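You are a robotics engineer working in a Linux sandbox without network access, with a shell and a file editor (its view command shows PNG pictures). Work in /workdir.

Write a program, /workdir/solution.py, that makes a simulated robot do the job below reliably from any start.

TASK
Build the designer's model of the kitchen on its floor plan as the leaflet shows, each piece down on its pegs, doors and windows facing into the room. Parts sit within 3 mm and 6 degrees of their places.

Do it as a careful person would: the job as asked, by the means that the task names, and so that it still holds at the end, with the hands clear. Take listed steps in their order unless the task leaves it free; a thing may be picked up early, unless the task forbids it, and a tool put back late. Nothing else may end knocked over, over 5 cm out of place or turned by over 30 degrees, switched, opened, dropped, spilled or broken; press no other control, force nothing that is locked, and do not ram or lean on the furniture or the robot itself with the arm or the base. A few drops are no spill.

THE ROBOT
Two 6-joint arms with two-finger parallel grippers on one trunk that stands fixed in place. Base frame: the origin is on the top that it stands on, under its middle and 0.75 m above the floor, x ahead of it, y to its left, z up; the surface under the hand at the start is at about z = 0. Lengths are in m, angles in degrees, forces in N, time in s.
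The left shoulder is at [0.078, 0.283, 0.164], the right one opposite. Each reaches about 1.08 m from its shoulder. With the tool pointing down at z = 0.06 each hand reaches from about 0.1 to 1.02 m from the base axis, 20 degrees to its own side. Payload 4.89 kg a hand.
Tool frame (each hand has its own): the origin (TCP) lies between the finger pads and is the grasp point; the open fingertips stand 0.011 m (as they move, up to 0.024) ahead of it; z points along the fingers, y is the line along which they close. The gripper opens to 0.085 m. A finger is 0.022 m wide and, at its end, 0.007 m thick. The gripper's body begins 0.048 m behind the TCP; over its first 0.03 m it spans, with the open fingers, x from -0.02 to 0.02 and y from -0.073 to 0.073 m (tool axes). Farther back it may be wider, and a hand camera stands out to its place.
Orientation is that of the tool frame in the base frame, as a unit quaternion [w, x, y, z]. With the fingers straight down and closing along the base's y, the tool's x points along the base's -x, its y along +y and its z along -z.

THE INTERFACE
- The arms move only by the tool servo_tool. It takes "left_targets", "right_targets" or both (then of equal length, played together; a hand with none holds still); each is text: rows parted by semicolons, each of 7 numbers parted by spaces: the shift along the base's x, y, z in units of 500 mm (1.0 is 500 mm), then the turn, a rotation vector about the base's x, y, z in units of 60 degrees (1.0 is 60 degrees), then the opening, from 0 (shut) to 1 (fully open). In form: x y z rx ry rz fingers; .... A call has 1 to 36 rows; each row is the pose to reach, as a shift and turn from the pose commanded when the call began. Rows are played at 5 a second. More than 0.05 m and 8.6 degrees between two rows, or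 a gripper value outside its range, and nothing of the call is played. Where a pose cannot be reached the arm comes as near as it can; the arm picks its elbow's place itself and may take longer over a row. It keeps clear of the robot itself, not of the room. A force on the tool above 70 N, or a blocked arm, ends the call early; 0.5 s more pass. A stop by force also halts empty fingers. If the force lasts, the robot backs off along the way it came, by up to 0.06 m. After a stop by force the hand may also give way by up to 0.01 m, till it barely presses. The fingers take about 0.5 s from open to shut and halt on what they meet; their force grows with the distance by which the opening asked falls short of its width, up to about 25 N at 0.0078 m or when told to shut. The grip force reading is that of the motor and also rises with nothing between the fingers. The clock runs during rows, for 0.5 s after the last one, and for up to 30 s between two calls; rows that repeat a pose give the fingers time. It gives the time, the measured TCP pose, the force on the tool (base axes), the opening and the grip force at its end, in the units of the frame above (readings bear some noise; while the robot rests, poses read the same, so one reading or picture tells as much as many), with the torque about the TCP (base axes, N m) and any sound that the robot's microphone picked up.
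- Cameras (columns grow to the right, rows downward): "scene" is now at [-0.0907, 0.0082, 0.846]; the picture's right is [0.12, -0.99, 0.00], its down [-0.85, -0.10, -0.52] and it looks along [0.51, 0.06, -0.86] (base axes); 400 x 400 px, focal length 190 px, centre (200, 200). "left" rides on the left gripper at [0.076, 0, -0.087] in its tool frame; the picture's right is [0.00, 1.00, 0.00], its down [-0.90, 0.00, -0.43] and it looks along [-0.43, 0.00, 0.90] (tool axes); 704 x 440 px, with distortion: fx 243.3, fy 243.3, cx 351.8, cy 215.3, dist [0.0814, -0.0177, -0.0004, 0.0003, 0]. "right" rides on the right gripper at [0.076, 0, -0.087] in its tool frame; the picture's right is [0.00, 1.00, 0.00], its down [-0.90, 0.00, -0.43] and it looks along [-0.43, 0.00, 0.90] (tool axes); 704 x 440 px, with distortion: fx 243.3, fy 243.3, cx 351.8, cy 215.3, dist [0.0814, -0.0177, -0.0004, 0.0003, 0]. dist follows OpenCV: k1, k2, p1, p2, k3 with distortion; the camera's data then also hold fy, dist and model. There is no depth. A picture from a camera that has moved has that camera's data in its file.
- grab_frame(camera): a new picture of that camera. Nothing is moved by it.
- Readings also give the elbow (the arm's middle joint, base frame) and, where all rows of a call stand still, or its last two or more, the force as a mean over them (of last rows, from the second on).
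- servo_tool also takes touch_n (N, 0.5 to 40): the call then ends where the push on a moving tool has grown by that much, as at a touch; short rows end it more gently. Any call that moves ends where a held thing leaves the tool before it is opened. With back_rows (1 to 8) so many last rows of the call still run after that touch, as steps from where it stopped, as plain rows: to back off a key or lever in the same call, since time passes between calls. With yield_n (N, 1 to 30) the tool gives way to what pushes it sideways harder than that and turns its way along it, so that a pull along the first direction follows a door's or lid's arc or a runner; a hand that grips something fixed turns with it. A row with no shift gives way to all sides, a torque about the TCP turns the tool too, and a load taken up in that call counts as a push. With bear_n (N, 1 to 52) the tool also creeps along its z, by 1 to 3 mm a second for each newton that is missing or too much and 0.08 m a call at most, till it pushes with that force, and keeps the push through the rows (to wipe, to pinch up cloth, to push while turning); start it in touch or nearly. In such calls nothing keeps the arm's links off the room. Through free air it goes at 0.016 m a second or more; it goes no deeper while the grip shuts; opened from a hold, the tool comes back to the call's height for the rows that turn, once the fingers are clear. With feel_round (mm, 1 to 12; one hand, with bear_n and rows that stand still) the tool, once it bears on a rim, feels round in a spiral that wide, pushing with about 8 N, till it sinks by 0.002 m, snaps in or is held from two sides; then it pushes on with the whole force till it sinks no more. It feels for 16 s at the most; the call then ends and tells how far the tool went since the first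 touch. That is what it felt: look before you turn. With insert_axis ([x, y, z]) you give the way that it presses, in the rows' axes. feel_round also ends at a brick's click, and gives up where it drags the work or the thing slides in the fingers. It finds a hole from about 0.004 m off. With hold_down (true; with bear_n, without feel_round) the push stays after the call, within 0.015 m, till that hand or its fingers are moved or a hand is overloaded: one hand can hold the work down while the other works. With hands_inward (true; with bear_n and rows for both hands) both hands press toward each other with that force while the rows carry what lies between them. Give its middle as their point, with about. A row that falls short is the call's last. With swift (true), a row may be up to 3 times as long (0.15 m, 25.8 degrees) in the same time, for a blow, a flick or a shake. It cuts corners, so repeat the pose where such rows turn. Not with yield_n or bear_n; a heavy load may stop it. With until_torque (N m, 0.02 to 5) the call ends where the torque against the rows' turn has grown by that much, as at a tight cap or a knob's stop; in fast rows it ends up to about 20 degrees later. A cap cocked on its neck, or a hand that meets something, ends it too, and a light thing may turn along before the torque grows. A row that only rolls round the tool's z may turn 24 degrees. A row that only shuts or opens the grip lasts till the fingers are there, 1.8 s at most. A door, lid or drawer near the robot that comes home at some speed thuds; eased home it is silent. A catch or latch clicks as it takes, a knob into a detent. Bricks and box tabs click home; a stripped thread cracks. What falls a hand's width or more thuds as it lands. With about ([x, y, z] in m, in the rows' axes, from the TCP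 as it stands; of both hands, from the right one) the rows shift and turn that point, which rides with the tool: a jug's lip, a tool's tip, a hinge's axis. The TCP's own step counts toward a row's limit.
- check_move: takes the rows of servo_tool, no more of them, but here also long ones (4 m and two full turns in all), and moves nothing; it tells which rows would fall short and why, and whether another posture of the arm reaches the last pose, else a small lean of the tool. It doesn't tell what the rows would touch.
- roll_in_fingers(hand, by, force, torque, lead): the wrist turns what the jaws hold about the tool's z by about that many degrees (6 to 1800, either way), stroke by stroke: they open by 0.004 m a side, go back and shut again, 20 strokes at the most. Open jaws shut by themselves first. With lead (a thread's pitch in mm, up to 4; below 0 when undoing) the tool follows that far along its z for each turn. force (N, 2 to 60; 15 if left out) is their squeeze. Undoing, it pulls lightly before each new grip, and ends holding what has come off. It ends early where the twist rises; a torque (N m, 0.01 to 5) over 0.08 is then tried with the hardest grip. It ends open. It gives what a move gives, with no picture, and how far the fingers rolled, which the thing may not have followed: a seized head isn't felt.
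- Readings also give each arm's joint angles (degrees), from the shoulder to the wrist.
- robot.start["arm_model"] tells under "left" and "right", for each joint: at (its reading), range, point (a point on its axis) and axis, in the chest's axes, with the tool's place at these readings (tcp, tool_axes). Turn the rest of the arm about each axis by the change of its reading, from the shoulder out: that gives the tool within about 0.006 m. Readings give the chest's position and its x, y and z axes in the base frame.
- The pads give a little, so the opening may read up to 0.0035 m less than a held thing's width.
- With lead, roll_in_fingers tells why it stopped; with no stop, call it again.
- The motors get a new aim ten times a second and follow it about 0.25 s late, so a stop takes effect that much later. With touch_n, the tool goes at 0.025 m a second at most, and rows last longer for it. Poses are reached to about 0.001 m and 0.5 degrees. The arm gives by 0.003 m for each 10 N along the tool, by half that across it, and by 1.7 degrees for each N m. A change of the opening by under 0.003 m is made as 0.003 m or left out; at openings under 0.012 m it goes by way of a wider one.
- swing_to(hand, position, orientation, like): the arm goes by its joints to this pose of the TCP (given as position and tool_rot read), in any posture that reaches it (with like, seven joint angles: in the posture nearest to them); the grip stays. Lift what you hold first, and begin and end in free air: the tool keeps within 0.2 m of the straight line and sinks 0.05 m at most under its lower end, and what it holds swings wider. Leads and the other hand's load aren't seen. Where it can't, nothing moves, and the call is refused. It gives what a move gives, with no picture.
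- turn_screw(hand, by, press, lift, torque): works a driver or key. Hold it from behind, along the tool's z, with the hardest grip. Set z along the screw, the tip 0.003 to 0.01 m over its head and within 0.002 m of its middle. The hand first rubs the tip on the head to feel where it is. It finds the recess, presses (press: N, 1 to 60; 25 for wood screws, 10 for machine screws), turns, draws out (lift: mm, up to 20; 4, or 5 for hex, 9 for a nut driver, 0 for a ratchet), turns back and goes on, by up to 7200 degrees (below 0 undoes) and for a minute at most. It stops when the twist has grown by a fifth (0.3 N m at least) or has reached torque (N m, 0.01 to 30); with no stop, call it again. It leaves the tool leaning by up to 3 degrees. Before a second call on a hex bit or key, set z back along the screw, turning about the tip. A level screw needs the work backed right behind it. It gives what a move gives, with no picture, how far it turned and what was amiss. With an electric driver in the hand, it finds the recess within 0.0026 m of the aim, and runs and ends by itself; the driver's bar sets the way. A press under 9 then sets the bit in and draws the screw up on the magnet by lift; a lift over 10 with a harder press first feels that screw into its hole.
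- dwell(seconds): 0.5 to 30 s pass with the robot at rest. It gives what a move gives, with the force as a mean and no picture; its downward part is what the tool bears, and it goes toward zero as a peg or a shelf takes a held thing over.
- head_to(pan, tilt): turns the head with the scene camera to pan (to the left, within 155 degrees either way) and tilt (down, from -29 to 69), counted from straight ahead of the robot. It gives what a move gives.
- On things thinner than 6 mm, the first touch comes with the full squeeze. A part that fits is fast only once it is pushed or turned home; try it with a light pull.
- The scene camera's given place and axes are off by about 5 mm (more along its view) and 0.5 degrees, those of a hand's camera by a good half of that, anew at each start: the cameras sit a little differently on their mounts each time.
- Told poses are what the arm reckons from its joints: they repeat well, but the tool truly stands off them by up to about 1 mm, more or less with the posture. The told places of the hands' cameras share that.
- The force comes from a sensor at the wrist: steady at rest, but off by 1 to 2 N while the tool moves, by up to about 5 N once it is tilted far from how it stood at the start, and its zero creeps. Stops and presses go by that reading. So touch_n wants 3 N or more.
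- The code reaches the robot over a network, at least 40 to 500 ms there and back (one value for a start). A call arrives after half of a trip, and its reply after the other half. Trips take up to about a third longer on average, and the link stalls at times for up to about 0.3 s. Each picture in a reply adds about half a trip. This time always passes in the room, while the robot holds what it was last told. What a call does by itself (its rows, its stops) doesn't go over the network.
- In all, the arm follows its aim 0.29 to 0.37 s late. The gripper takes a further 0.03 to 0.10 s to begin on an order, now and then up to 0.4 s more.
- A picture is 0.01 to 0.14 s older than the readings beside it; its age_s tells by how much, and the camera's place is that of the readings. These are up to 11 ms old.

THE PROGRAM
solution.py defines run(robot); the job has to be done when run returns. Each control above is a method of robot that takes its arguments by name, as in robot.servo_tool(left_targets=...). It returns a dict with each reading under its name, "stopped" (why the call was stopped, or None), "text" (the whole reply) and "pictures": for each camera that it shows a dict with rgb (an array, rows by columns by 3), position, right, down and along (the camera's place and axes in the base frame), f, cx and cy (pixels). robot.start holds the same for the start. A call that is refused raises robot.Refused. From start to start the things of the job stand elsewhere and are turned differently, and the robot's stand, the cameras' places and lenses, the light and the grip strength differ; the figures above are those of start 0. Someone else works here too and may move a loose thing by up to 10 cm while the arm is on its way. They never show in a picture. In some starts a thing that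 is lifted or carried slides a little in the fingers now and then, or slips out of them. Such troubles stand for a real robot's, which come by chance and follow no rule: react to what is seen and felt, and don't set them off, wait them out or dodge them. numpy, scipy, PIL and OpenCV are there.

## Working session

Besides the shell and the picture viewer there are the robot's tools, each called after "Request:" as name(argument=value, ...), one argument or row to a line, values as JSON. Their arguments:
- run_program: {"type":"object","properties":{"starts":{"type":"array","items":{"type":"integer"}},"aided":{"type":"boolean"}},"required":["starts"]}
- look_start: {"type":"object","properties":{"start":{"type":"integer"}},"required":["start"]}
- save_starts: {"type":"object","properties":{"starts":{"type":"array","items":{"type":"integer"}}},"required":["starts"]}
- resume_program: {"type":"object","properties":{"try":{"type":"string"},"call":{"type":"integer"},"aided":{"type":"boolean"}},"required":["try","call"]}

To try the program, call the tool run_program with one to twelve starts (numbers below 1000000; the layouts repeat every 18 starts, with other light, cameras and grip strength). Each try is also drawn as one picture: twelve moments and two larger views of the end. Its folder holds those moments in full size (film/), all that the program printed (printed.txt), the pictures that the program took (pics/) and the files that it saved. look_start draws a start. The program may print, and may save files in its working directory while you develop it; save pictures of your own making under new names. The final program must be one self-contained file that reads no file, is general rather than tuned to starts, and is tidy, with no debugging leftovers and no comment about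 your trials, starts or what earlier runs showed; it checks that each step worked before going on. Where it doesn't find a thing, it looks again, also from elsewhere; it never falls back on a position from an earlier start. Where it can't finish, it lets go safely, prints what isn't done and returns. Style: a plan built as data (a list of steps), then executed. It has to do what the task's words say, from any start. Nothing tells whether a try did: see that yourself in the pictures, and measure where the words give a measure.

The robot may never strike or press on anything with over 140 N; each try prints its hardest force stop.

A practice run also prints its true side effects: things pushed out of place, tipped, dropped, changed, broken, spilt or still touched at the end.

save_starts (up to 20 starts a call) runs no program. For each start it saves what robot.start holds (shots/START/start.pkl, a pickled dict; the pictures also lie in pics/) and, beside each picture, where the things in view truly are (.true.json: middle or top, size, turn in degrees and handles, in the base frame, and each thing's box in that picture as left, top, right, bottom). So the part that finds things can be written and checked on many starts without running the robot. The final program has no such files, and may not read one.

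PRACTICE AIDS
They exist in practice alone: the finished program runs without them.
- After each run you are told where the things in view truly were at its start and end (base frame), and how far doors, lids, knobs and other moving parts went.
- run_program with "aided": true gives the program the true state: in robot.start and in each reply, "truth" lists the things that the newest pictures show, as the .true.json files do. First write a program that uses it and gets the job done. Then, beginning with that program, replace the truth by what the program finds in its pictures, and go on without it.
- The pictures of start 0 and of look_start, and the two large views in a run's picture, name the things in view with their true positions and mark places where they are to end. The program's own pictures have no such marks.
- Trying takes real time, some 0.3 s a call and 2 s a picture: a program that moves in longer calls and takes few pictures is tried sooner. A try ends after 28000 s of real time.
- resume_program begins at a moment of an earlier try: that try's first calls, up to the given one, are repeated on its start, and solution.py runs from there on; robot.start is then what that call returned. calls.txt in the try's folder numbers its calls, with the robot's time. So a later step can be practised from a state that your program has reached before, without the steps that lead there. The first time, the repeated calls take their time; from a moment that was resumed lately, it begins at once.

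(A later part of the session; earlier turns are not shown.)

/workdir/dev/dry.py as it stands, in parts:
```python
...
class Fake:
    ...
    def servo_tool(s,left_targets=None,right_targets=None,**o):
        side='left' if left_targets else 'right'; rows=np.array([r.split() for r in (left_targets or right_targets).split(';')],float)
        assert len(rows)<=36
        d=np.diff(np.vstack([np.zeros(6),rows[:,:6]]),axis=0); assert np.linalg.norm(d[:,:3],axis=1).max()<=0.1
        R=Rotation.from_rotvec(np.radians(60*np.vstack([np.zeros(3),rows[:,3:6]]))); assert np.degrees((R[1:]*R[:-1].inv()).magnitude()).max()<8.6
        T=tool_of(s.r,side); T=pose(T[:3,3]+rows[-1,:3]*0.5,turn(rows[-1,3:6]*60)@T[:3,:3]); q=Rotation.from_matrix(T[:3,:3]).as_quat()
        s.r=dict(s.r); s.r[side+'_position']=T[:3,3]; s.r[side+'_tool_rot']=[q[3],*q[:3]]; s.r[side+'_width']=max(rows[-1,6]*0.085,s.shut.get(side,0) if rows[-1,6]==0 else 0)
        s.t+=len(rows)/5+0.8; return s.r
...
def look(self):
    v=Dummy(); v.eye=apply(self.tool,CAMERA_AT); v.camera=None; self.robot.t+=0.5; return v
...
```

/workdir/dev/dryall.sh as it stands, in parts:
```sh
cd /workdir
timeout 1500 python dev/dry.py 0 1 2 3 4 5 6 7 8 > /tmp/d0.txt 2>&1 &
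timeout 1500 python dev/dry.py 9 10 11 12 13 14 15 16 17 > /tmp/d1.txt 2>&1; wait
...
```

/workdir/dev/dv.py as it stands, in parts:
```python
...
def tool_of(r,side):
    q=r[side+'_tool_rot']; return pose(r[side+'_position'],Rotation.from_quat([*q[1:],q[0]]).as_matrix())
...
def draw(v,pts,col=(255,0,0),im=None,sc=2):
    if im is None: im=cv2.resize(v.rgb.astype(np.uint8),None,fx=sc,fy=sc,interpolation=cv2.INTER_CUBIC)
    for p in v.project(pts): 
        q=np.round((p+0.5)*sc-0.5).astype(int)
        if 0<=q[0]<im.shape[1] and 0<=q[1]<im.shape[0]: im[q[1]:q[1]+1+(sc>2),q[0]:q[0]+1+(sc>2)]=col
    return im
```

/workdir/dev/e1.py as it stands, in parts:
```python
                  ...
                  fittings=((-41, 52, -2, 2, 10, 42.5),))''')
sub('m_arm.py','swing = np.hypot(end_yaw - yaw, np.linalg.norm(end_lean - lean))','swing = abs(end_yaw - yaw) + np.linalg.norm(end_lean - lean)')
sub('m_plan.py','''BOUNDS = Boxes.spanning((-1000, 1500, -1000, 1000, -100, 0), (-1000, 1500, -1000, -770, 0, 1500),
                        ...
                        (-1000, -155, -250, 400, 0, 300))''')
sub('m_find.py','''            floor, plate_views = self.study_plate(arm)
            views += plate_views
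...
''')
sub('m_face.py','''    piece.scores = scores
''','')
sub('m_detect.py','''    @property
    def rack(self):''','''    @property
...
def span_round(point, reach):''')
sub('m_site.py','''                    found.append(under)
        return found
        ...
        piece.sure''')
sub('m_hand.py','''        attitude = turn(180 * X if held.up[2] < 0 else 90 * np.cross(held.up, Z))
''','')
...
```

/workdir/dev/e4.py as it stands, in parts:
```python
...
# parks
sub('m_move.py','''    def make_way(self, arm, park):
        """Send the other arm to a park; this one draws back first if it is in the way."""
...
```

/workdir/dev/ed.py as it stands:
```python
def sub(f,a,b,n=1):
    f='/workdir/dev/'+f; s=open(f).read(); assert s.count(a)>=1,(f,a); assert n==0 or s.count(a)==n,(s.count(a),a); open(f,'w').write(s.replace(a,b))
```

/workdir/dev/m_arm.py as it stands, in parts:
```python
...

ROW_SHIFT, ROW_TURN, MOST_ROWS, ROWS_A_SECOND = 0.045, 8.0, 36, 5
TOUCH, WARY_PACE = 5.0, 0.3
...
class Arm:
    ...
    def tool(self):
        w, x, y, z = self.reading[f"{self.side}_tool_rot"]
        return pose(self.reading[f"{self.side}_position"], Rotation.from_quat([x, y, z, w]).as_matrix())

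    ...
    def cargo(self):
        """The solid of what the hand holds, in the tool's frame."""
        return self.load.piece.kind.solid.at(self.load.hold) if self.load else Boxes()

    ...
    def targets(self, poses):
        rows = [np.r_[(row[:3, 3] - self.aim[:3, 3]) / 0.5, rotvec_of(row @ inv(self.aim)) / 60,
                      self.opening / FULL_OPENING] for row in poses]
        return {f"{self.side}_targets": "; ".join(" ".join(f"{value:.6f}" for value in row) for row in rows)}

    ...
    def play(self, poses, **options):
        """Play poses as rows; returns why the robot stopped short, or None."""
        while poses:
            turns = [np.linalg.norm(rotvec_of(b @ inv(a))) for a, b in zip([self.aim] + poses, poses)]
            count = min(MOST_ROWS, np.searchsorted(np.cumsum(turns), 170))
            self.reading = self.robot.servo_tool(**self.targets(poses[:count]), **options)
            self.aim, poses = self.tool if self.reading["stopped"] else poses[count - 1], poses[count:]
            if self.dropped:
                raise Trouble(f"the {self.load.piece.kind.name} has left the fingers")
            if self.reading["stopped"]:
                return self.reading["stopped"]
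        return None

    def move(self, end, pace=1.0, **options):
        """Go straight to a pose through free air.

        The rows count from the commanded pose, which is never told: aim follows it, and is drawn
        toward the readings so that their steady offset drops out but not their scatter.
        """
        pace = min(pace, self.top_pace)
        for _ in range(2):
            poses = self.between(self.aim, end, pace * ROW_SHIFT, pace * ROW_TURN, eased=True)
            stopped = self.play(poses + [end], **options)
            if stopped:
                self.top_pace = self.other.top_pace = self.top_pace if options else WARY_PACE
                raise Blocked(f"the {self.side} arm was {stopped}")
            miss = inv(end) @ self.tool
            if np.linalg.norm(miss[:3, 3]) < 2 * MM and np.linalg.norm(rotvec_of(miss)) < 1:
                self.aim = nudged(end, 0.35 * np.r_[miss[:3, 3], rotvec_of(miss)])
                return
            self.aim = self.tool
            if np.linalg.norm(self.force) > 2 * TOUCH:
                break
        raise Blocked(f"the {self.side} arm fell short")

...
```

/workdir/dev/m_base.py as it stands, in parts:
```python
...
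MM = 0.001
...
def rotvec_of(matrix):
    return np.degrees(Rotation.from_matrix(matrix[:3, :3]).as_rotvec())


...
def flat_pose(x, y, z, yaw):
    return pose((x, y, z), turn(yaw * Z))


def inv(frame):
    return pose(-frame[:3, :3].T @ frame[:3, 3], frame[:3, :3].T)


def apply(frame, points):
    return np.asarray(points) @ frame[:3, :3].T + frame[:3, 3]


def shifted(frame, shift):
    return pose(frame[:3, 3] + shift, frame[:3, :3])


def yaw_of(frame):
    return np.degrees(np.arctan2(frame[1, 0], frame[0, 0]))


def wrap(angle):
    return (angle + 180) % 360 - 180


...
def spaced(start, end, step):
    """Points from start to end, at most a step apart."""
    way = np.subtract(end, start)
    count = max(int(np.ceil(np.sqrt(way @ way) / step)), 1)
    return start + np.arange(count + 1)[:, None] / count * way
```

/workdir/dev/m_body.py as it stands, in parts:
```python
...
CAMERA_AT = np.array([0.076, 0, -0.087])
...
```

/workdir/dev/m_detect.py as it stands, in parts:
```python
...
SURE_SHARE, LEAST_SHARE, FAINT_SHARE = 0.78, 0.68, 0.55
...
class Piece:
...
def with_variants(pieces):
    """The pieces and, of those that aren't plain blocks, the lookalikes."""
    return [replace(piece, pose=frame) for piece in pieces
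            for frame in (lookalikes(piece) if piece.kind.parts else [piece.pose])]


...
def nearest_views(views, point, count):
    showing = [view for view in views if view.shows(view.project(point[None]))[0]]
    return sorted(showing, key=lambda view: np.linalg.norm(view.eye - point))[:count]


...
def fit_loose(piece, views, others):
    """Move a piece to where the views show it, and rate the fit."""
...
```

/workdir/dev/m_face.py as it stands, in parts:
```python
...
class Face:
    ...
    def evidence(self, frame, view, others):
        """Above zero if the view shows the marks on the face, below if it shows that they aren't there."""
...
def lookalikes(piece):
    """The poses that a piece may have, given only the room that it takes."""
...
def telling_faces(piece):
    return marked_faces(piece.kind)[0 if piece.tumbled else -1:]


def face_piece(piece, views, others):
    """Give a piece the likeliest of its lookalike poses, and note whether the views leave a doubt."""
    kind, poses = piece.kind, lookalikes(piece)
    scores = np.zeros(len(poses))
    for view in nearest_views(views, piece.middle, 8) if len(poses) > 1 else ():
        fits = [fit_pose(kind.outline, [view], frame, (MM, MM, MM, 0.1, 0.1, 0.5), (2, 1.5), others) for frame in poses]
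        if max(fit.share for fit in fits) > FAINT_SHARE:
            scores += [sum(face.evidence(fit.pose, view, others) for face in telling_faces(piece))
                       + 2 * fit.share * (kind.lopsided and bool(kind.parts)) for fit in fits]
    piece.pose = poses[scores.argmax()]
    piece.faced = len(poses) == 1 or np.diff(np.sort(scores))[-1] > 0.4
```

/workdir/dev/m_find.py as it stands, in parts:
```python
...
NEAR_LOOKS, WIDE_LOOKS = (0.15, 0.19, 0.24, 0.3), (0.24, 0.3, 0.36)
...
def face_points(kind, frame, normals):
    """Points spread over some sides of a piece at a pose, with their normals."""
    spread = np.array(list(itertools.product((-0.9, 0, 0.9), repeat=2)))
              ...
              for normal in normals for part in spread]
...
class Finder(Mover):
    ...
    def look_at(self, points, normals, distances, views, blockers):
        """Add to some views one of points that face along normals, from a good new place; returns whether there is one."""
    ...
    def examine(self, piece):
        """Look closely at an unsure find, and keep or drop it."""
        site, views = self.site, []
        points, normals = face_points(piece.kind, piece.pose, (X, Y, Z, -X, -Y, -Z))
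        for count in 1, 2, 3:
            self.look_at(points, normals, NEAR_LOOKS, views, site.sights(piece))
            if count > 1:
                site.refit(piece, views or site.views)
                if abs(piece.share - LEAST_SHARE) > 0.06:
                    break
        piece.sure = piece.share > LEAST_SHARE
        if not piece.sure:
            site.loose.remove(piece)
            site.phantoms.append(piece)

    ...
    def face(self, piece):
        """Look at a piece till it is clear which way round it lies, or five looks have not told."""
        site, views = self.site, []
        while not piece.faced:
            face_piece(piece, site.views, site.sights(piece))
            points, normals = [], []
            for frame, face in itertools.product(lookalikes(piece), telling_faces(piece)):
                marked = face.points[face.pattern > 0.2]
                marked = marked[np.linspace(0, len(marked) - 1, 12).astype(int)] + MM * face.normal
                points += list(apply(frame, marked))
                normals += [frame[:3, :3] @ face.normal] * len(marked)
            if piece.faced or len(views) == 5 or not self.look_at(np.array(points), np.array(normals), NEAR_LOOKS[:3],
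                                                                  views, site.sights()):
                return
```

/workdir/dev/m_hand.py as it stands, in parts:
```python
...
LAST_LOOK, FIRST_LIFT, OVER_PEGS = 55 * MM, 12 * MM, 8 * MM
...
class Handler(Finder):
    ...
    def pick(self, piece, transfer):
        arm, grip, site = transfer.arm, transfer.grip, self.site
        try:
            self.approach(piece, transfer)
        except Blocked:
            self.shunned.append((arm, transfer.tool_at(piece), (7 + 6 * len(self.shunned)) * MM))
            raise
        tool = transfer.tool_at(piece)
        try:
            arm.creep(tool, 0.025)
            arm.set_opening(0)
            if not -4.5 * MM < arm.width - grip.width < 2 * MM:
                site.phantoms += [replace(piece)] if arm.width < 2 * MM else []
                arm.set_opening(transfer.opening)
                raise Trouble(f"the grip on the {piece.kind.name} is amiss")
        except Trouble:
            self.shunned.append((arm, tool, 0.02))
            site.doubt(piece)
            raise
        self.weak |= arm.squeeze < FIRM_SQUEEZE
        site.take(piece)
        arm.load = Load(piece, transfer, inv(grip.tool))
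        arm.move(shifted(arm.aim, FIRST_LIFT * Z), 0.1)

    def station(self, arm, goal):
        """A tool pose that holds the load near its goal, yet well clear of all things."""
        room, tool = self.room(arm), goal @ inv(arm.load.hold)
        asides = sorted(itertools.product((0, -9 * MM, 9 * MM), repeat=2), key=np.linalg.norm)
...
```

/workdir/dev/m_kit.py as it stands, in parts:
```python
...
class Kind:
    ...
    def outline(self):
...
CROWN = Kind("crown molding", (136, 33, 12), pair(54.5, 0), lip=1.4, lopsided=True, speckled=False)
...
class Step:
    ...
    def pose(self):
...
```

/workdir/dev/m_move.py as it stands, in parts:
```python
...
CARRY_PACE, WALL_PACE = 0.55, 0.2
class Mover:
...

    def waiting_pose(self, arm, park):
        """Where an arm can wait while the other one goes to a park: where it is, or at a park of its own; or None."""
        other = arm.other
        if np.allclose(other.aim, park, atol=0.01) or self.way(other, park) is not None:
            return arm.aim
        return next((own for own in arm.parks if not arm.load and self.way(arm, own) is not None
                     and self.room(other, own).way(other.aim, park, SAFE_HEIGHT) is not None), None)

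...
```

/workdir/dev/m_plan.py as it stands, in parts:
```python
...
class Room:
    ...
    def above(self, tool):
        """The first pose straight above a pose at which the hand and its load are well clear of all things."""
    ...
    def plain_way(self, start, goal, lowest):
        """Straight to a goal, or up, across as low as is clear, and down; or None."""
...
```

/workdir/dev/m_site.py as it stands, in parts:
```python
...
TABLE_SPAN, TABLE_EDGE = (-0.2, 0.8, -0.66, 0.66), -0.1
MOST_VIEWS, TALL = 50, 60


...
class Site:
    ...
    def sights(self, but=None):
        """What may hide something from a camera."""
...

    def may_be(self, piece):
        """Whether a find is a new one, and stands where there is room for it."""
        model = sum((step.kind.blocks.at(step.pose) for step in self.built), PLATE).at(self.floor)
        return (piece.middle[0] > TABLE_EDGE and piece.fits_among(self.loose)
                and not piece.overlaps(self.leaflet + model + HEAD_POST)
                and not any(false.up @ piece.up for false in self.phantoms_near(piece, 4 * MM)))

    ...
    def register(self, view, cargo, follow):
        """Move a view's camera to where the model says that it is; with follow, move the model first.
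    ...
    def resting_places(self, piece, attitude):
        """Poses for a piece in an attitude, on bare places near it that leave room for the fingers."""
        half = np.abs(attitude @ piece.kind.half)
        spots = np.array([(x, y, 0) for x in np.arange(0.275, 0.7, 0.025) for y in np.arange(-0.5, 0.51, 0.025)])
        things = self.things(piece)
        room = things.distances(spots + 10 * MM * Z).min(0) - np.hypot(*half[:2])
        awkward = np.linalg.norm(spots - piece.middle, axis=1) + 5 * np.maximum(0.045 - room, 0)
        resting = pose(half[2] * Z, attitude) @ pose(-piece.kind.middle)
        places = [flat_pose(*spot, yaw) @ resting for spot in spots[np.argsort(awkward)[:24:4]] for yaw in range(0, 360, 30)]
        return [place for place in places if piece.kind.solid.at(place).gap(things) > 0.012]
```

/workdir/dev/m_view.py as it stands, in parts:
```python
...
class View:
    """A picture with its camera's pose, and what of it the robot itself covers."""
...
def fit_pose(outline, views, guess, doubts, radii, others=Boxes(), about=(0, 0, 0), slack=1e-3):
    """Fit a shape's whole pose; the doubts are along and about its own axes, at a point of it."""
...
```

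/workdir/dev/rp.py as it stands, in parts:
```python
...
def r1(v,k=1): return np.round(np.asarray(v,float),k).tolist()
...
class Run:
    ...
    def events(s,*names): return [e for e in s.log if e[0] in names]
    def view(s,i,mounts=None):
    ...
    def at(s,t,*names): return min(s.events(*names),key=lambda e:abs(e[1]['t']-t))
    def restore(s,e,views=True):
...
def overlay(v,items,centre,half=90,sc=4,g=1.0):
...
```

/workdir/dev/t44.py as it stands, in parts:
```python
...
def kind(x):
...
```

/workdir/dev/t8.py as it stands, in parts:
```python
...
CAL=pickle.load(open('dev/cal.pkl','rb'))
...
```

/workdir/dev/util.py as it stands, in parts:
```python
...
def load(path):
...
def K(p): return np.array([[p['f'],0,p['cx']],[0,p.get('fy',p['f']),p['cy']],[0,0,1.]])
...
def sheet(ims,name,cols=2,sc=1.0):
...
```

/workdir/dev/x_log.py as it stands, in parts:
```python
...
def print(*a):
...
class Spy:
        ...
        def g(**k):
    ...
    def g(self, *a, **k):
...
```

```bash
cd /workdir; export OMP_NUM_THREADS=1 OPENBLAS_NUM_THREADS=1; cat > dev/z5.py <<'E'
from rp import *
TT=pickle.load(open('dev/all_truth.pkl','rb')); ims=[]
for name in '039_start213','038_start202':
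    s=int(name.split('start')[1])%18; R=Run(name); K=CROWN
    E=[e for e in R.events('face') if e[2][0]==K.name]
    b=R.restore(E[0],False); p=[q for q in b.site.loose if q.kind is K][0]
    t=[t for (n,c),t in TT[s].items() if n.endswith(K.name)]
    near=sorted(E[0][1]['views'],key=lambda i:np.linalg.norm(apply(tool_of(R.pics[i][3][R.pics[i][1]][0],R.pics[i][1]),CAMERA_AT)-p.middle))[:16]
    views=[R.view(i) for i in near]; o=b.site.sights(p); fit_loose(p,views,o)
    if abs(wrap(yaw_of(p.pose)-t[0]['yaw']))>90: p.pose=lookalikes(p)[1]
    for v in nearest_views(views,p.middle,8):
        f=[fit_pose(p.kind.outline,[v],fr,(MM,MM,MM,0.1,0.1,0.5),(2,1.5),o) for fr in lookalikes(p)]
        e=apply(inv(p.pose),v.eye)
        print(name,v.number,r1(e,2),'roll %.0f'%np.degrees(np.arctan2(e[1],e[2])),[(r1(x.share,2),r1(x.closeness,2),x.count) for x in f])
        if f[0].closeness<f[1].closeness-0.1:
            ims+=[overlay(v,[],p.middle,70,4)]+[overlay(v,[(apply(x.pose,K.outline.points[x.index]),(255,0,0))],p.middle,70,4) for x in f]
sheet(ims,3)
E
python dev/z5.py; sed -n 1,40p dev/util.py
```

```text
039_start213 75 [0.18, -0.05, 0.18] roll -14 [(0.99, 0.69, 140), (0.76, 0.59, 138)]
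039_start213 63 [0.16, 0.06, 0.27] roll 12 [(0.68, 0.63, 95), (1.0, 0.82, 97)]
039_start213 62 [0.16, 0.06, 0.31] roll 10 [(0.69, 0.63, 106), (1.0, 0.89, 107)]
039_start213 74 [0.18, -0.04, 0.31] roll -8 [(1.0, 0.87, 174), (1.0, 0.63, 128)]
039_start213 9 [0.12, 0.13, 0.36] roll 20 [(0.64, 0.52, 128), (0.65, 0.56, 127)]
039_start213 4 [0.1, -0.07, 0.39] roll -11 [(1.0, 0.83, 85), (0.64, 0.52, 85)]
039_start213 23 [0.2, -0.29, 0.31] roll -44 [(0.91, 0.79, 111), (0.8, 0.64, 111)]
039_start213 3 [0.24, 0.24, 0.34] roll 36 [(0.66, 0.53, 130), (0.75, 0.55, 104)]
038_start202 41 [-0.0, 0.04, 0.16] roll 16 [(0.92, 0.83, 91), (0.91, 0.64, 89)]
038_start202 59 [0.09, 0.06, 0.16] roll 20 [(0.97, 0.81, 115), (0.95, 0.68, 83)]
038_start202 72 [-0.08, 0.1, 0.18] roll 29 [(0.97, 0.76, 163), (0.67, 0.59, 161)]
038_start202 61 [-0.02, 0.13, 0.26] roll 27 [(0.99, 0.81, 134), (1.0, 0.69, 93)]
038_start202 40 [-0.0, 0.04, 0.3] roll 9 [(0.85, 0.64, 124), (0.99, 0.79, 166)]
038_start202 71 [-0.09, 0.1, 0.3] roll 18 [(0.98, 0.87, 128), (0.99, 0.6, 127)]
038_start202 60 [-0.02, 0.13, 0.3] roll 24 [(0.99, 0.82, 101), (1.0, 0.72, 100)]
038_start202 20 [-0.1, -0.19, 0.26] roll -36 [(0.84, 0.72, 170), (0.77, 0.7, 172)]
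import numpy as np, cv2, json, pickle
from PIL import Image
def load(path):
    p=json.load(open(path.replace('.png','.json')))
    for k in ('position','right','down','along','dist'):
        if k in p: p[k]=np.array(p[k],float)
    p['rgb']=np.array(Image.open(path).convert('RGB'))
    return p
def K(p): return np.array([[p['f'],0,p['cx']],[0,p.get('fy',p['f']),p['cy']],[0,0,1.]])
def Rm(p):
    R=np.array([p['right'],p['down'],p['along']]); u,s,v=np.linalg.svd(R); return u@v
def ray(p,uv):
    uv=np.array(uv,float).reshape(-1,1,2)
    n=cv2.undistortPoints(uv,K(p),p.get('dist',np.zeros(5))).reshape(-1,2)
    return np.c_[n,np.ones(len(n))]@Rm(p)
def onz(p,uv,z):
    d=ray(p,uv); t=(z-p['position'][2])/d[:,2]; return p['position']+d*t[:,None]
def proj(p,X):
    X=np.array(X,float).reshape(-1,3); c=(X-p['position'])@Rm(p).T
    return cv2.projectPoints(c,np.zeros(3),np.zeros(3),K(p),p.get('dist',np.zeros(5)))[0].reshape(-1,2)
def tri(obs):
    A=np.zeros((3,3));b=np.zeros(3)
    for p,uv in obs:
        d=ray(p,uv)[0]; d/=np.linalg.norm(d); M=np.eye(3)-np.outer(d,d); A+=M;b+=M@p['position']
    return np.linalg.solve(A,b)
def sheet(ims,name,cols=2,sc=1.0):
    ims=[Image.fromarray(i) if not isinstance(i,Image.Image) else i for i in ims]
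    ims=[i.resize((int(i.width*sc),int(i.height*sc)),Image.LANCZOS) for i in ims]
    w=max(i.width for i in ims);h=max(i.height for i in ims)
    W=Image.new('RGB',(w*cols,h*((len(ims)+cols-1)//cols)))
    for k,i in enumerate(ims): W.paste(i,((k%cols)*w,(k//cols)*h))
    W.save(name)
def gam(im,g=0.6): return (255*(im/255.)**g).astype(np.uint8)Traceback (most recent call last):
    format = EXTENSION[ext]
             ~~~~~~~~~^^^^^
KeyError: ''

The above exception was the direct cause of the following exception:

Traceback (most recent call last):
  File "/workdir/dev/z5.py", line 17, in <module>
    sheet(ims,3)
    ~~~~~^^^^^^^
  File "/workdir/dev/util.py", line 32, in sheet
    W.save(name)
    ~~~~~~^^^^^^
ValueError: unknown file extension: 
```

```bash
cd /workdir/dev; export OMP_NUM_THREADS=1 OPENBLAS_NUM_THREADS=1; python - <<'E'
from ed import sub
sub('m_face.py','''def face_piece(piece, views, others):''','''def telling_points(piece):
    """The points, with their normals, that a look has to show to tell which way round a piece lies."""
    parts = [face_points(piece.kind, piece.pose, (Y, -Y, Z, Z))] if piece.kind.lip else []
    for frame, face in itertools.product(lookalikes(piece), telling_faces(piece)):
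        marked = face.points[face.pattern > 0.2]
        marked = marked[np.linspace(0, len(marked) - 1, 12).astype(int)] + MM * face.normal
        parts.append((apply(frame, marked), [frame[:3, :3] @ face.normal] * len(marked)))
    return map(np.concatenate, zip(*parts))


def shape_evidence(kind, fits, view):
    """How much a piece's outline speaks for each of its fitted poses; a lip shows only if the side under it does."""
    shares = np.array([fit.share for fit in fits])
    if not kind.lip:
        return 2 * shares * (kind.lopsided and bool(kind.parts))
    eye = apply(inv(fits[0].pose), view.eye)
    side_pixels = view.focal[0] * kind.size[2] * MM * abs(eye[1]) / np.linalg.norm(eye[1:]) / np.linalg.norm(eye)
    return np.clip(side_pixels - 3, 0, 2) * shares.max() ** 4 * np.array([fit.closeness for fit in fits])


def face_piece(piece, views, others):''')
sub('m_face.py','''            scores += [sum(face.evidence(fit.pose, view, others) for face in telling_faces(piece))
                       + 2 * fit.share * (kind.lopsided and bool(kind.parts)) for fit in fits]
''','''            scores += [sum(face.evidence(fit.pose, view, others) for face in telling_faces(piece)) for fit in fits]
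            scores += shape_evidence(kind, fits, view)
''')
sub('m_find.py','''            points, normals = [], []
            for frame, face in itertools.product(lookalikes(piece), telling_faces(piece)):
                marked = face.points[face.pattern > 0.2]
                marked = marked[np.linspace(0, len(marked) - 1, 12).astype(int)] + MM * face.normal
                points += list(apply(frame, marked))
                normals += [frame[:3, :3] @ face.normal] * len(marked)
            if piece.faced or len(views) == 5 or not self.look_at(np.array(points), np.array(normals), NEAR_LOOKS[:3],
                                                                  views, site.sights()):
''','''            if piece.faced or len(views) == 5 or not self.look_at(*telling_points(piece), NEAR_LOOKS[:3], views, site.sights()):
''')
E
cat y2.py; cd ..; cat > dev/z6.py <<'E'
from rp import *
for name,lab in (('038_start200',180),('038_start202',180),('038_start204',180),('039_start205',180),('039_start208',180),('039_start211',180),('038_start203',0),('039_start212',0)):
    R=Run(name); E=[e for e in R.events('sight_load') if e[1]['arms'][e[2][0]]['load']['name']=='crown molding']
    hold=None
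    for e in E[:4]:
        b=R.restore(e,False); a=b.by[e[2][0]]; site=b.site; g=a.load.transfer.grip; F=flat_pose(0,0,0,180)
        P=a.tool@inv(g.tool); flip=(P[:3,0]@site.floor[:3,0]<0)!=(lab==180)
        if flip: g.tool=F@g.tool; g.contact=apply(F,g.contact)
        a.load.hold=inv(g.tool) if hold is None else hold
        views=[a.look()]; tool=site.register(views[0],a.cargo.at(a.tool),True)@a.tool
        if e[2][1]: views.append(a.other.look()); site.register(views[-1],a.cargo.at(a.tool),False)
        fit=a.load.fit(views,tool,site.sights()); hold=inv(tool)@fit.pose; p=Piece(CROWN,fit.pose); ev=[]
        for v in views:
            f=[fit_pose(CROWN.outline,[v],fr,(MM,MM,MM,0.1,0.1,0.5),(2,1.5),site.sights()) for fr in lookalikes(p)]
            s=shape_evidence(CROWN,f,v); q=apply(inv(p.pose),v.eye); ev.append('r%.0f %+.2f'%(np.degrees(np.arctan2(q[1],q[2])),s[0]-s[1]))
        sl=pose(-g.contact)@g.tool@hold@pose(g.contact)
        print(name,lab,'%.2f/%.2f'%(fit.share,fit.even_share),r1(sl[:3,3]/MM),r1(rotvec_of(sl)),ev,flush=True)
E
python dev/z6.py
```

```text
from rp import *
import time
for name,kinds in (('037_start108',('pedal bin',)),('037_start119',('pedal bin','microwave')),('037_start111',('pantry',))):
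    R=Run(name); n=0
    for e in R.events('sight_load'):
        side,w=e[2]; l=e[1]['arms'][side]['load']
        if l['name'] not in kinds or n>11: continue
        n+=1; b=R.restore(e,False); a=b.by[side]; g=a.load.transfer.grip; a.load.hold=inv(g.tool); t=time.time()
        try:
            seen=b.sight_load(a,w); sl=pose(-g.contact)@g.tool@a.load.hold@pose(g.contact); print(name,round(e[1]['t']),l['name'],r1(sl[:3,3]/MM),r1(rotvec_of(sl)),a.load.faced,round(time.time()-t,1),flush=True)
        except Trouble as x: print(name,round(e[1]['t']),x)
038_start200 180 0.91/0.87 [-0.2, 0.3, -0.6] [-0.1, 0.2, -0.1] ['r-2 +0.00', 'r61 +0.18']
038_start200 180 0.98/0.98 [-0.3, 0.3, -0.3] [-0.1, 0.1, -0.1] ['r-2 +0.00', 'r55 +0.29']
038_start200 180 0.97/0.95 [-0.6, 0.0, -0.4] [-0.2, -0.0, 0.0] ['r-2 +0.00', 'r53 +0.26']
038_start200 180 0.88/0.79 [-0.1, 0.1, -0.2] [-0.2, 0.1, -0.0] ['r-2 +0.00', 'r51 +0.16']
038_start202 180 0.96/0.98 [-0.4, -0.1, -0.4] [-0.0, -0.1, -0.1] ['r1 +0.00', 'r62 +0.25']
038_start202 180 0.95/0.96 [-0.0, -0.2, -0.3] [-0.1, -0.1, -0.1] ['r1 +0.00', 'r56 +0.31']
038_start202 180 0.94/0.94 [0.3, 0.1, -0.2] [-0.0, 0.1, -0.2] ['r1 +0.00', 'r54 +0.26']
038_start202 180 0.95/0.95 [0.2, 0.1, -0.0] [-0.1, 0.0, -0.1] ['r1 +0.00', 'r52 +0.11']
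038_start204 180 0.96/0.98 [-0.3, -0.2, -1.1] [-0.1, 0.1, -0.0] ['r-1 +0.00', 'r62 +0.15']
038_start204 180 0.95/0.94 [-0.3, -0.0, -0.9] [-0.1, 0.1, -0.0] ['r-1 +0.00', 'r56 +0.30']
038_start204 180 0.99/0.98 [-0.7, 0.0, -0.4] [-0.0, 0.3, -0.0] ['r-1 +0.00', 'r54 +0.34']
038_start204 180 0.89/0.85 [-0.5, -0.3, -0.3] [-0.0, 0.3, -0.0] ['r-1 +0.00', 'r52 +0.09']
039_start205 180 0.90/0.94 [0.3, -0.3, -0.5] [-0.1, -0.1, 0.2] ['r-1 +0.00', 'r63 +0.21']
039_start205 180 0.95/0.96 [0.5, -0.4, -0.5] [0.1, -0.0, -0.0] ['r-1 +0.00', 'r57 +0.24']
039_start205 180 0.96/0.96 [0.3, -0.3, -0.4] [-0.0, -0.0, -0.0] ['r-1 +0.00', 'r55 +0.29']
039_start205 180 0.89/0.90 [0.3, -0.3, -0.2] [0.0, -0.0, -0.0] ['r-1 +0.00', 'r53 +0.07']
039_start208 180 0.95/0.90 [-0.1, -0.5, -3.1] [0.0, 0.2, 0.0] ['r-3 +0.00', 'r61 +0.27']
039_start208 180 0.99/0.99 [-0.3, -0.4, -3.2] [0.2, 0.1, -0.1] ['r-2 +0.00', 'r56 +0.34']
039_start208 180 0.95/0.90 [-0.5, -0.3, -3.3] [0.1, 0.2, 0.0] ['r-2 +0.00', 'r54 +0.18']
039_start208 180 0.86/0.86 [-0.7, -0.1, -3.1] [0.1, 0.2, -0.1] ['r-2 +0.00', 'r52 +0.14']
039_start211 180 0.93/0.88 [0.1, -0.1, -0.5] [-0.1, 0.2, -0.1] ['r-1 +0.00', 'r61 +0.44']
039_start211 180 0.95/0.93 [0.5, -0.3, -0.3] [-0.2, 0.2, -0.1] ['r-1 +0.00', 'r55 +0.38']
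039_start211 180 0.96/0.94 [0.6, -0.3, 0.2] [-0.1, 0.2, -0.1] ['r-1 +0.00', 'r53 +0.30']
039_start211 180 0.99/0.99 [0.4, -0.2, -0.4] [-0.2, 0.1, -0.0] ['r-1 +0.00', 'r51 +0.29']
038_start203 0 0.98/0.95 [1.6, 0.6, -5.4] [-0.5, 0.5, -0.1] ['r0 +0.00', 'r-59 +0.27']
038_start203 0 1.00/1.00 [1.7, 0.4, -4.8] [-0.4, 0.5, -0.2] ['r0 +0.00', 'r-53 +0.50']
038_start203 0 0.95/0.97 [1.7, 0.6, -4.7] [-0.3, 0.4, -0.2] ['r0 +0.00', 'r-50 +0.09']
039_start212 0 0.95/0.91 [1.1, 0.2, 0.0] [-0.1, -0.1, -0.0] ['r-1 +0.00', 'r-61 +0.31']
039_start212 0 0.99/0.97 [0.9, 0.0, 0.2] [-0.3, 0.0, 0.1] ['r-1 +0.00', 'r-55 +0.40']
039_start212 0 0.97/0.97 [0.9, 0.3, 0.3] [-0.3, -0.0, 0.1] ['r-1 +0.00', 'r-53 +0.44']
039_start212 0 0.94/0.87 [1.2, 0.1, -0.2] [-0.3, -0.1, -0.0] ['r-1 +0.00', 'r-50 +0.13']
```

```bash
cd /workdir/dev; export OMP_NUM_THREADS=1 OPENBLAS_NUM_THREADS=1; grep -n "LEAFLET" m_*.py | head; grep -n -B3 -A8 "left the" ../runs/039_start207/trace.txt | cut -c1-240 | head -30; python - <<'E'
from ed import sub
sub('m_detect.py','(lookalikes(piece) if piece.kind.parts else [piece.pose])','(lookalikes(piece) if piece.kind.parts or piece.kind.lip else [piece.pose])')
sub('m_find.py','''        """Look closely at an unsure find, and keep or drop it."""
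        site, views = self.site, []
''','''        """Look closely at an unsure find, and keep or drop it; in the place where a piece was left, less proof will do."""
        site, views, before = self.site, [], piece.middle
''')
sub('m_find.py','''        piece.sure = piece.share > LEAST_SHARE
''','''        stayed = piece in site.lost and np.linalg.norm(piece.middle - before) < 5 * MM
        piece.sure = piece.share > (FAINT_SHARE if stayed else LEAST_SHARE)
''')
sub('m_site.py','''MOST_VIEWS, TALL = 50, 60
''','''# The part of the table that lies well inside its edges, counted from the back of the leaflet's stand.
INLAND = np.array([(-0.65, -0.45, -1), (-0.15, 0.45, 1)])
MOST_VIEWS, TALL = 50, 60
''')
sub('m_site.py','''    def may_be(self, piece):''','''    def way_inland(self, points):
        """The least shifts that take points well away from the table's edges."""
        corners = self.leaflet.corners()
        return np.clip(points, *INLAND + (corners[..., 0].max(), corners[..., 1].mean(), 0)) - points

    def may_be(self, piece):''')
sub('m_site.py','''        awkward = np.linalg.norm(spots - piece.middle, axis=1) + 5 * np.maximum(0.045 - room, 0)
''','''        awkward = (np.linalg.norm(spots - piece.middle, axis=1) + 5 * np.maximum(0.045 - room, 0)
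                   + 3 * np.linalg.norm(self.way_inland(spots), axis=1))
''')
sub('m_hand.py','''        arm.move(shifted(arm.aim, FIRST_LIFT * Z), 0.1)

''','''        arm.move(shifted(arm.aim, FIRST_LIFT * Z), 0.1)
        if not piece.kind.racked:
            self.draw_inland(arm)

''')
sub('m_move.py','''    def waiting_pose(self, arm, park):''','''    def draw_inland(self, arm):
        """Take a load away from the table's edge while it is still low."""
        room, shift = self.room(arm), self.site.way_inland(arm.aim[:3, 3])
        way = room.plain_way(arm.aim, room.above(shifted(arm.aim, shift)), 0) if np.linalg.norm(shift) > 0.02 else None
        for corner in (way or [])[:2]:
            arm.move(corner, CARRY_PACE)

    def waiting_pose(self, arm, park):''')
sub('m_arm.py','''            if self.dropped:
                raise Trouble''','''            stopped = self.reading["stopped"]
            if stopped and self.load and self.squeeze < LEAST_SQUEEZE:
                self.reading = self.robot.servo_tool(**self.targets([self.aim] * 4))
            if self.dropped:
                raise Trouble''')
sub('m_arm.py','''            if self.reading["stopped"]:
                return self.reading["stopped"]
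''','''            if stopped:
                return stopped
''')
sub('m_arm.py','''            self.aim, poses = self.tool if self.reading["stopped"] else poses[count - 1], poses[count:]
            stopped = self.reading["stopped"]
''','''            stopped = self.reading["stopped"]
            self.aim, poses = self.tool if stopped else poses[count - 1], poses[count:]
''')
E
grep -h "STOPPED" ../runs/03[3-9]*/trace.txt | sed 's/^ *[0-9]* //; s/row [0-9]*//' | sort | uniq -c | sort -rn | head
```

```text
m_floor.py:23:LEAFLET_LEAN = pose((0, 0, 6.5 * MM), turn(60 * X))
m_floor.py:24:LEAFLET_OUTLINE = Outline.of(rectangle(-210, 210, 0, 300, 0), 8 * MM, RIM)
m_floor.py:25:LEAFLET_SOLID = (Boxes.spanning((-211, 211, -2, 303, -8, 1)).at(LEAFLET_LEAN)
m_floor.py:72:            values, matches = fit_outline(LEAFLET_OUTLINE, views, lambda v, _: slid(guess, v) @ LEAFLET_LEAN,
m_site.py:24:        self.floor, self.leaflet, self.views = floor, LEAFLET_SOLID.at(leaflet), views
30-  404 face fridge cupboard True looks 1
31-  404 PICK fridge cupboard left [0.67,0.33,0.02] w50 o66 contact [0.0,-0.0,17.0] lean 0 merit 1.00
32-  429   over 0.88 true-est None
33:  440 STOPPED stopped in row 7 (left hand): the held thing left the tool; the commanded pose is now the measured one
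34:  440 SOUND .0]] head pan, tilt: [3.6, 60.4] heard: thud stopped in row 7 (left hand): the held thing left the t
35:  440 Trouble: the left arm was stopped in row 7 (left hand): the held thing left the tool; the commanded pose is now the measured one.
36-  440   set down [0.68,0.35,0.0]
37-  444 SOUND .0]] head pan, tilt: [3.6, 60.4] heard: thud, thud
38:  444 Trouble: the fridge cupboard has left the fingers.
39-  478 detect [0.45,0.89,0.11,0.55] missing ['fridge cupboard'] [('sink ', 92, '[0.473,0.326,0.02]', '[0.0,0.0,1.0]'), ('pedal', 81, '[0.144,-0.324,0.011]', '[0.0,0.0,1.0]'), ('fridg', 59, '[0.641,0.289,0.032]', '[1.0,0.0,0.0]'), ('fridg'
40-  538 examine fridge cupboard False 0.59 -> 0.32 [0.65,0.27,0.03] true-est None
41-  557 examine fridge cupboard False 0.58 -> 0.19 [0.64,0.29,0.04] true-est None
42-  580 examine fridge cupboard False 0.58 -> 0.37 [0.66,0.27,0.03] true-est None
43-  602 examine fridge cupboard False 0.56 -> 0.14 [0.65,0.3,0.03] true-est None
44-  642 detect [0.45,0.89,0.11,0.55] missing ['fridge cupboard'] [('sink ', 93, '[0.473,0.326,0.02]', '[0.0,0.0,1.0]'), ('pedal', 81, '[0.144,-0.324,0.011]', '[0.0,0.0,1.0]'), ('fridg', 53, '[0.46,0.178,0.048]', '[-1.0,-0.0,-0.0]'), ('frid
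45-  642 detect [-0.2,0.8,-0.66,0.66] missing ['fridge cupboard'] [('sink ', 93, '[0.473,0.326,0.02]', '[0.0,0.0,1.0]'), ('pedal', 81, '[0.144,-0.324,0.011]', '[0.0,0.0,1.0]'), ('fridg', 49, '[0.456,0.193,0.045]', '[-1.0,-0.0,-0.0]'), ('fri
46-  716 detect [0.31,0.75,0.18,0.62] missing ['fridge cupboard'] [('sink ', 90, '[0.473,0.326,0.02]', '[0.0,0.0,1.0]'), ('pedal', 81, '[0.144,-0.324,0.011]', '[0.0,0.0,1.0]')]
     42 STOPPED stopped in  (left hand): the force on the tool changed by as much as was asked; the commanded pose now lies on the 
     30 STOPPED stopped in  (right hand): the force on the tool changed by as much as was asked; the commanded pose now lies on th
     28 STOPPED stopped in  (left hand): the force on the tool changed by as much as was asked; the commanded pose now lies on the
     17 STOPPED stopped in  (left hand): the held thing left the tool; the commanded pose is now the measured one
     10 STOPPED stopped in  (right hand): the held thing left the tool; the commanded pose is now the measured one
      2 STOPPED stopped in  (right hand): the force on the tool changed by as much as was asked; the commanded pose now lies on the
      1 STOPPED stopped in  (left hand): the force on the tool passed its limit at 75 N (the readings are from after the stop); the
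      1 STOPPED stopped in  (left hand): the force on the tool passed its limit at 73 N (the readings are from after the stop); th
      1 STOPPED stopped in  (left hand): the force on the tool passed its limit at 70 N (the readings are from after the stop); the
      1 STOPPED stopped in  (left hand): the force on the tool passed its limit at 108 N (the readings are from after the stop); th
```

```bash
cd /workdir/dev; export OMP_NUM_THREADS=1 OPENBLAS_NUM_THREADS=1; python - <<'E'
from ed import sub
sub('m_arm.py','''            if stopped and self.load and self.squeeze < LEAST_SQUEEZE:
                self.reading = self.robot.servo_tool(**self.targets([self.aim] * 4))
''','''            if stopped and "left the tool" in stopped:
                self.reading = self.robot.servo_tool(**self.targets([self.aim] * ROWS_TO_SHUT))
''')
sub('m_arm.py','''ROW_SHIFT, ROW_TURN, MOST_ROWS, ROWS_A_SECOND = 0.045, 8.0, 36, 5''','''ROW_SHIFT, ROW_TURN, MOST_ROWS, ROWS_A_SECOND, ROWS_TO_SHUT = 0.045, 8.0, 36, 5, 4''')
E
sed -n 20,30p m_floor.py; cat dry.py
```

```text
FOOTPRINTS = [step.footprint for step in PLAN if step.at[2] == PLATE_TOP]
LARGE_FOOTPRINTS = [(x0, x1, y0, y1) for x0, x1, y0, y1 in FOOTPRINTS if min(x1 - x0, y1 - y0) > 18 and max(x1 - x0, y1 - y0) > 40]
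PLATE_ROUGH, PLATE_FINE = plate_outline(LARGE_FOOTPRINTS), plate_outline(FOOTPRINTS)
LEAFLET_LEAN = pose((0, 0, 6.5 * MM), turn(60 * X))
LEAFLET_OUTLINE = Outline.of(rectangle(-210, 210, 0, 300, 0), 8 * MM, RIM)
LEAFLET_SOLID = (Boxes.spanning((-211, 211, -2, 303, -8, 1)).at(LEAFLET_LEAN)
                 + Boxes.spanning((-211, 211, -2, 197, 0, 8), (-211, 211, 60, 197, 0, 100), (-211, 211, 130, 180, 100, 230)))


def spot_plate(views, yaws, rises):
    """The plate's rough pose, at one of some yaws and heights: where its rim and its large footprints show best."""
from t8 import *
import t24, traceback, copy
KD={st.kind.name:st.kind for st in PLAN}
def layout(s):
    P=[Piece(KD[p.kind.name],p.pose,faced=True) for p in t24.pieces_of(s)]
    if s==2: P.append(Piece(PANTRY,flat_pose(0.253,0.151,0.0335,-173)@pose((0,0,0),turn(90*Y))@pose(-PANTRY.middle),tumbled=True))
    if s==5: P.append(Piece(PANTRY,flat_pose(0.355,-0.577,0,30)))
    if s==11: P.append(Piece(CROWN,flat_pose(-0.04,-0.299,0,-22)))
    if s==14: P.append(Piece(COUNTER,[flat_pose(*t['centre'][:2],0,t['yaw']) for k,t in truth(survey(s)).items() if 'counter' in k[0]][0]))
    if s==16:
        p=[q for q in P if q.kind is PATIO_WALL][0].pose; P.append(Piece(WINDOW_WALL,p@pose((0.05,0,0))))
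    return P
class Fake:
    class Refused(Exception): pass
    def __init__(s):
        s.start=pickle.load(open('shots/0/start.pkl','rb')); s.r=dict(s.start); s.t=0; s.shut={}
    def servo_tool(s,left_targets=None,right_targets=None,**o):
        side='left' if left_targets else 'right'; rows=np.array([r.split() for r in (left_targets or right_targets).split(';')],float)
        assert len(rows)<=36
        d=np.diff(np.vstack([np.zeros(6),rows[:,:6]]),axis=0); assert np.linalg.norm(d[:,:3],axis=1).max()<=0.1
        R=Rotation.from_rotvec(np.radians(60*np.vstack([np.zeros(3),rows[:,3:6]]))); assert np.degrees((R[1:]*R[:-1].inv()).magnitude()).max()<8.6
        T=tool_of(s.r,side); T=pose(T[:3,3]+rows[-1,:3]*0.5,turn(rows[-1,3:6]*60)@T[:3,:3]); q=Rotation.from_matrix(T[:3,:3]).as_quat()
        s.r=dict(s.r); s.r[side+'_position']=T[:3,3]; s.r[side+'_tool_rot']=[q[3],*q[:3]]; s.r[side+'_width']=max(rows[-1,6]*0.085,s.shut.get(side,0) if rows[-1,6]==0 else 0)
        s.t+=len(rows)/5+0.8; return s.r
class Dummy: pass
def look(self):
    v=Dummy(); v.eye=apply(self.tool,CAMERA_AT); v.camera=None; self.robot.t+=0.5; return v
Arm.look=look
Site.note=lambda s,v:None
Site.register=lambda s,*a:np.eye(4)
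Arm.falls_short=lambda s,e:False
Load.fit=lambda s,v,tool,o:Fit(tool@s.hold,np.zeros(99,int),np.ones(99,bool),np.zeros(99,int))
class Dry(Builder):
    def survey(self):
        s=self.s; self.site=site=Site(CAL[s]['F'],CAL[s]['B'],[]); site.loose=layout(s)
        site.searched=True
        for p in site.loose: p.sure=p.faced=True
        for a in self.arms: a.move(survey_poses(a)[1][-1])
    def face(self,p): p.faced=True
    def examine(self,p): p.sure=True
    def sight_load(self,arm,w): return arm.load.fit([],arm.tool,None).pose
    def stands(self,a,s): return True
    def push(self,a,h): a.move(h); return True
    def watch(self,arm,g,e):
        r=super().watch(arm,g,e); k=arm.load.piece.kind; n=g[:3,:3]@arm.load.across
        ray=e[-1]-apply(g,k.middle) if r else Z
        if not r: print('   watch',k.name,r,'broadside %.2f dist %.2f'%(abs(unit(ray)@n),np.linalg.norm(ray)),flush=True)
        return r
    def set_down(self,a,g):
        print('   set down',a.load.piece.kind.name,g[:3,3].round(2)); super().set_down(a,g)
    def pick(self,p,t):
        self.robot.shut[t.arm.side]=t.grip.width; g=t.grip
        lean=lambda f:np.degrees(np.arccos(np.clip(-(f@g.tool)[2,2],-1,1)))
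        m=g.merit(p.kind,(p.pose,t.goal))
        if VERB or m<0.55 and p.kind is not HUTCH_WALL: print('  ',p.kind.name,t.arm.side,'w%.0f o%.0f'%(g.width/MM,t.opening/MM),'contact',(g.contact/MM).round(),'sh %.2f'%g.shallow,'lean %.0f %.0f'%(lean(p.pose),lean(t.goal)),'merit %.2f'%m,'park',[k for k,q in enumerate(t.arm.other.parks) if q is t.park],'shun',len(self.shunned),flush=True)
        super().pick(p,t)
import dv; dv.TRIES=4
VERB='-v' in sys.argv
if __name__=='__main__':
  for s in [int(a) for a in sys.argv[1:] if a!='-v']:
    rb=Fake(); b=Dry(rb); b.s=s; t0=time.time(); print('layout',s,flush=True)
    try:
        b.survey()
        b.carry_out(PLAN); b.finish()
    except (GivingUp,Trouble) as e: print('  FAILED',e)
    print('  cpu',round(time.time()-t0),'robot',round(rb.t),flush=True)
```

```bash
cd /workdir; export OMP_NUM_THREADS=1 OPENBLAS_NUM_THREADS=1; sed -i 's/np.ones(99,bool),np.zeros(99,int))/np.ones(99,bool),np.zeros(99,int),1.0)/' dev/dry.py; python - <<'E'
import sys; sys.path.insert(0,'dev')
from ed import sub
sub('dev/dry.py','''    def pick(self,p,t):''','''    def draw_inland(self,a):
        p=a.aim[:3,3].copy(); w=self.site.way_inland(p); super().draw_inland(a)
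        if np.linalg.norm(w)>0.02: print('   inland',a.load.piece.kind.name,p.round(2),w.round(2),(a.aim[:3,3]-p).round(2))
    def pick(self,p,t):''')
E
cat > dev/z7.py <<'E'
from t8 import *
import util
ims=[]
for s in range(18):
    p=pickle.load(open(f'shots/{s}/start.pkl','rb'))['pictures']['scene']; v=View(p)
    site=Site(CAL[s]['F'],CAL[s]['B'],[]); c=site.leaflet.corners(); lo,hi=INLAND+(c[...,0].max(),c[...,1].mean(),0)
    im=None
    for m,col in ((0,(0,255,0)),(0.15,(255,0,0))):
        q=np.array([(lo[0]-m,lo[1]-m,0),(hi[0]+m,lo[1]-m,0),(hi[0]+m,hi[1]+m,0),(lo[0]-m,hi[1]+m,0)])
        im=draw(v,np.vstack([spaced(q[i],q[(i+1)%4],0.004) for i in range(4)]),col,im,1)
    ims.append(im[80:380])
sheet(ims,'o.png',5)
E
python dev/z7.py; (python dev/dry.py 9 11 5 > /tmp/d0 2>&1 &) ; python dev/dry.py 3 16 17 > /tmp/d1 2>&1; sleep 20; cat /tmp/d0 /tmp/d1
```

```text
Still running in the background as job /tmp/bash_jobs.1000/a46fa703ea7b (pid 11694).Traceback (most recent call last):
  File "<stdin>", line 3, in <module>
  File "/workdir/dev/ed.py", line 2, in sub
    f='/workdir/dev/'+f; s=open(f).read(); assert s.count(a)>=1,(f,a); assert n==0 or s.count(a)==n,(s.count(a),a); open(f,'w').write(s.replace(a,b))
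                           ~~~~^^^
FileNotFoundError: [Errno 2] No such file or directory: '/workdir/dev/dev/dry.py'
```

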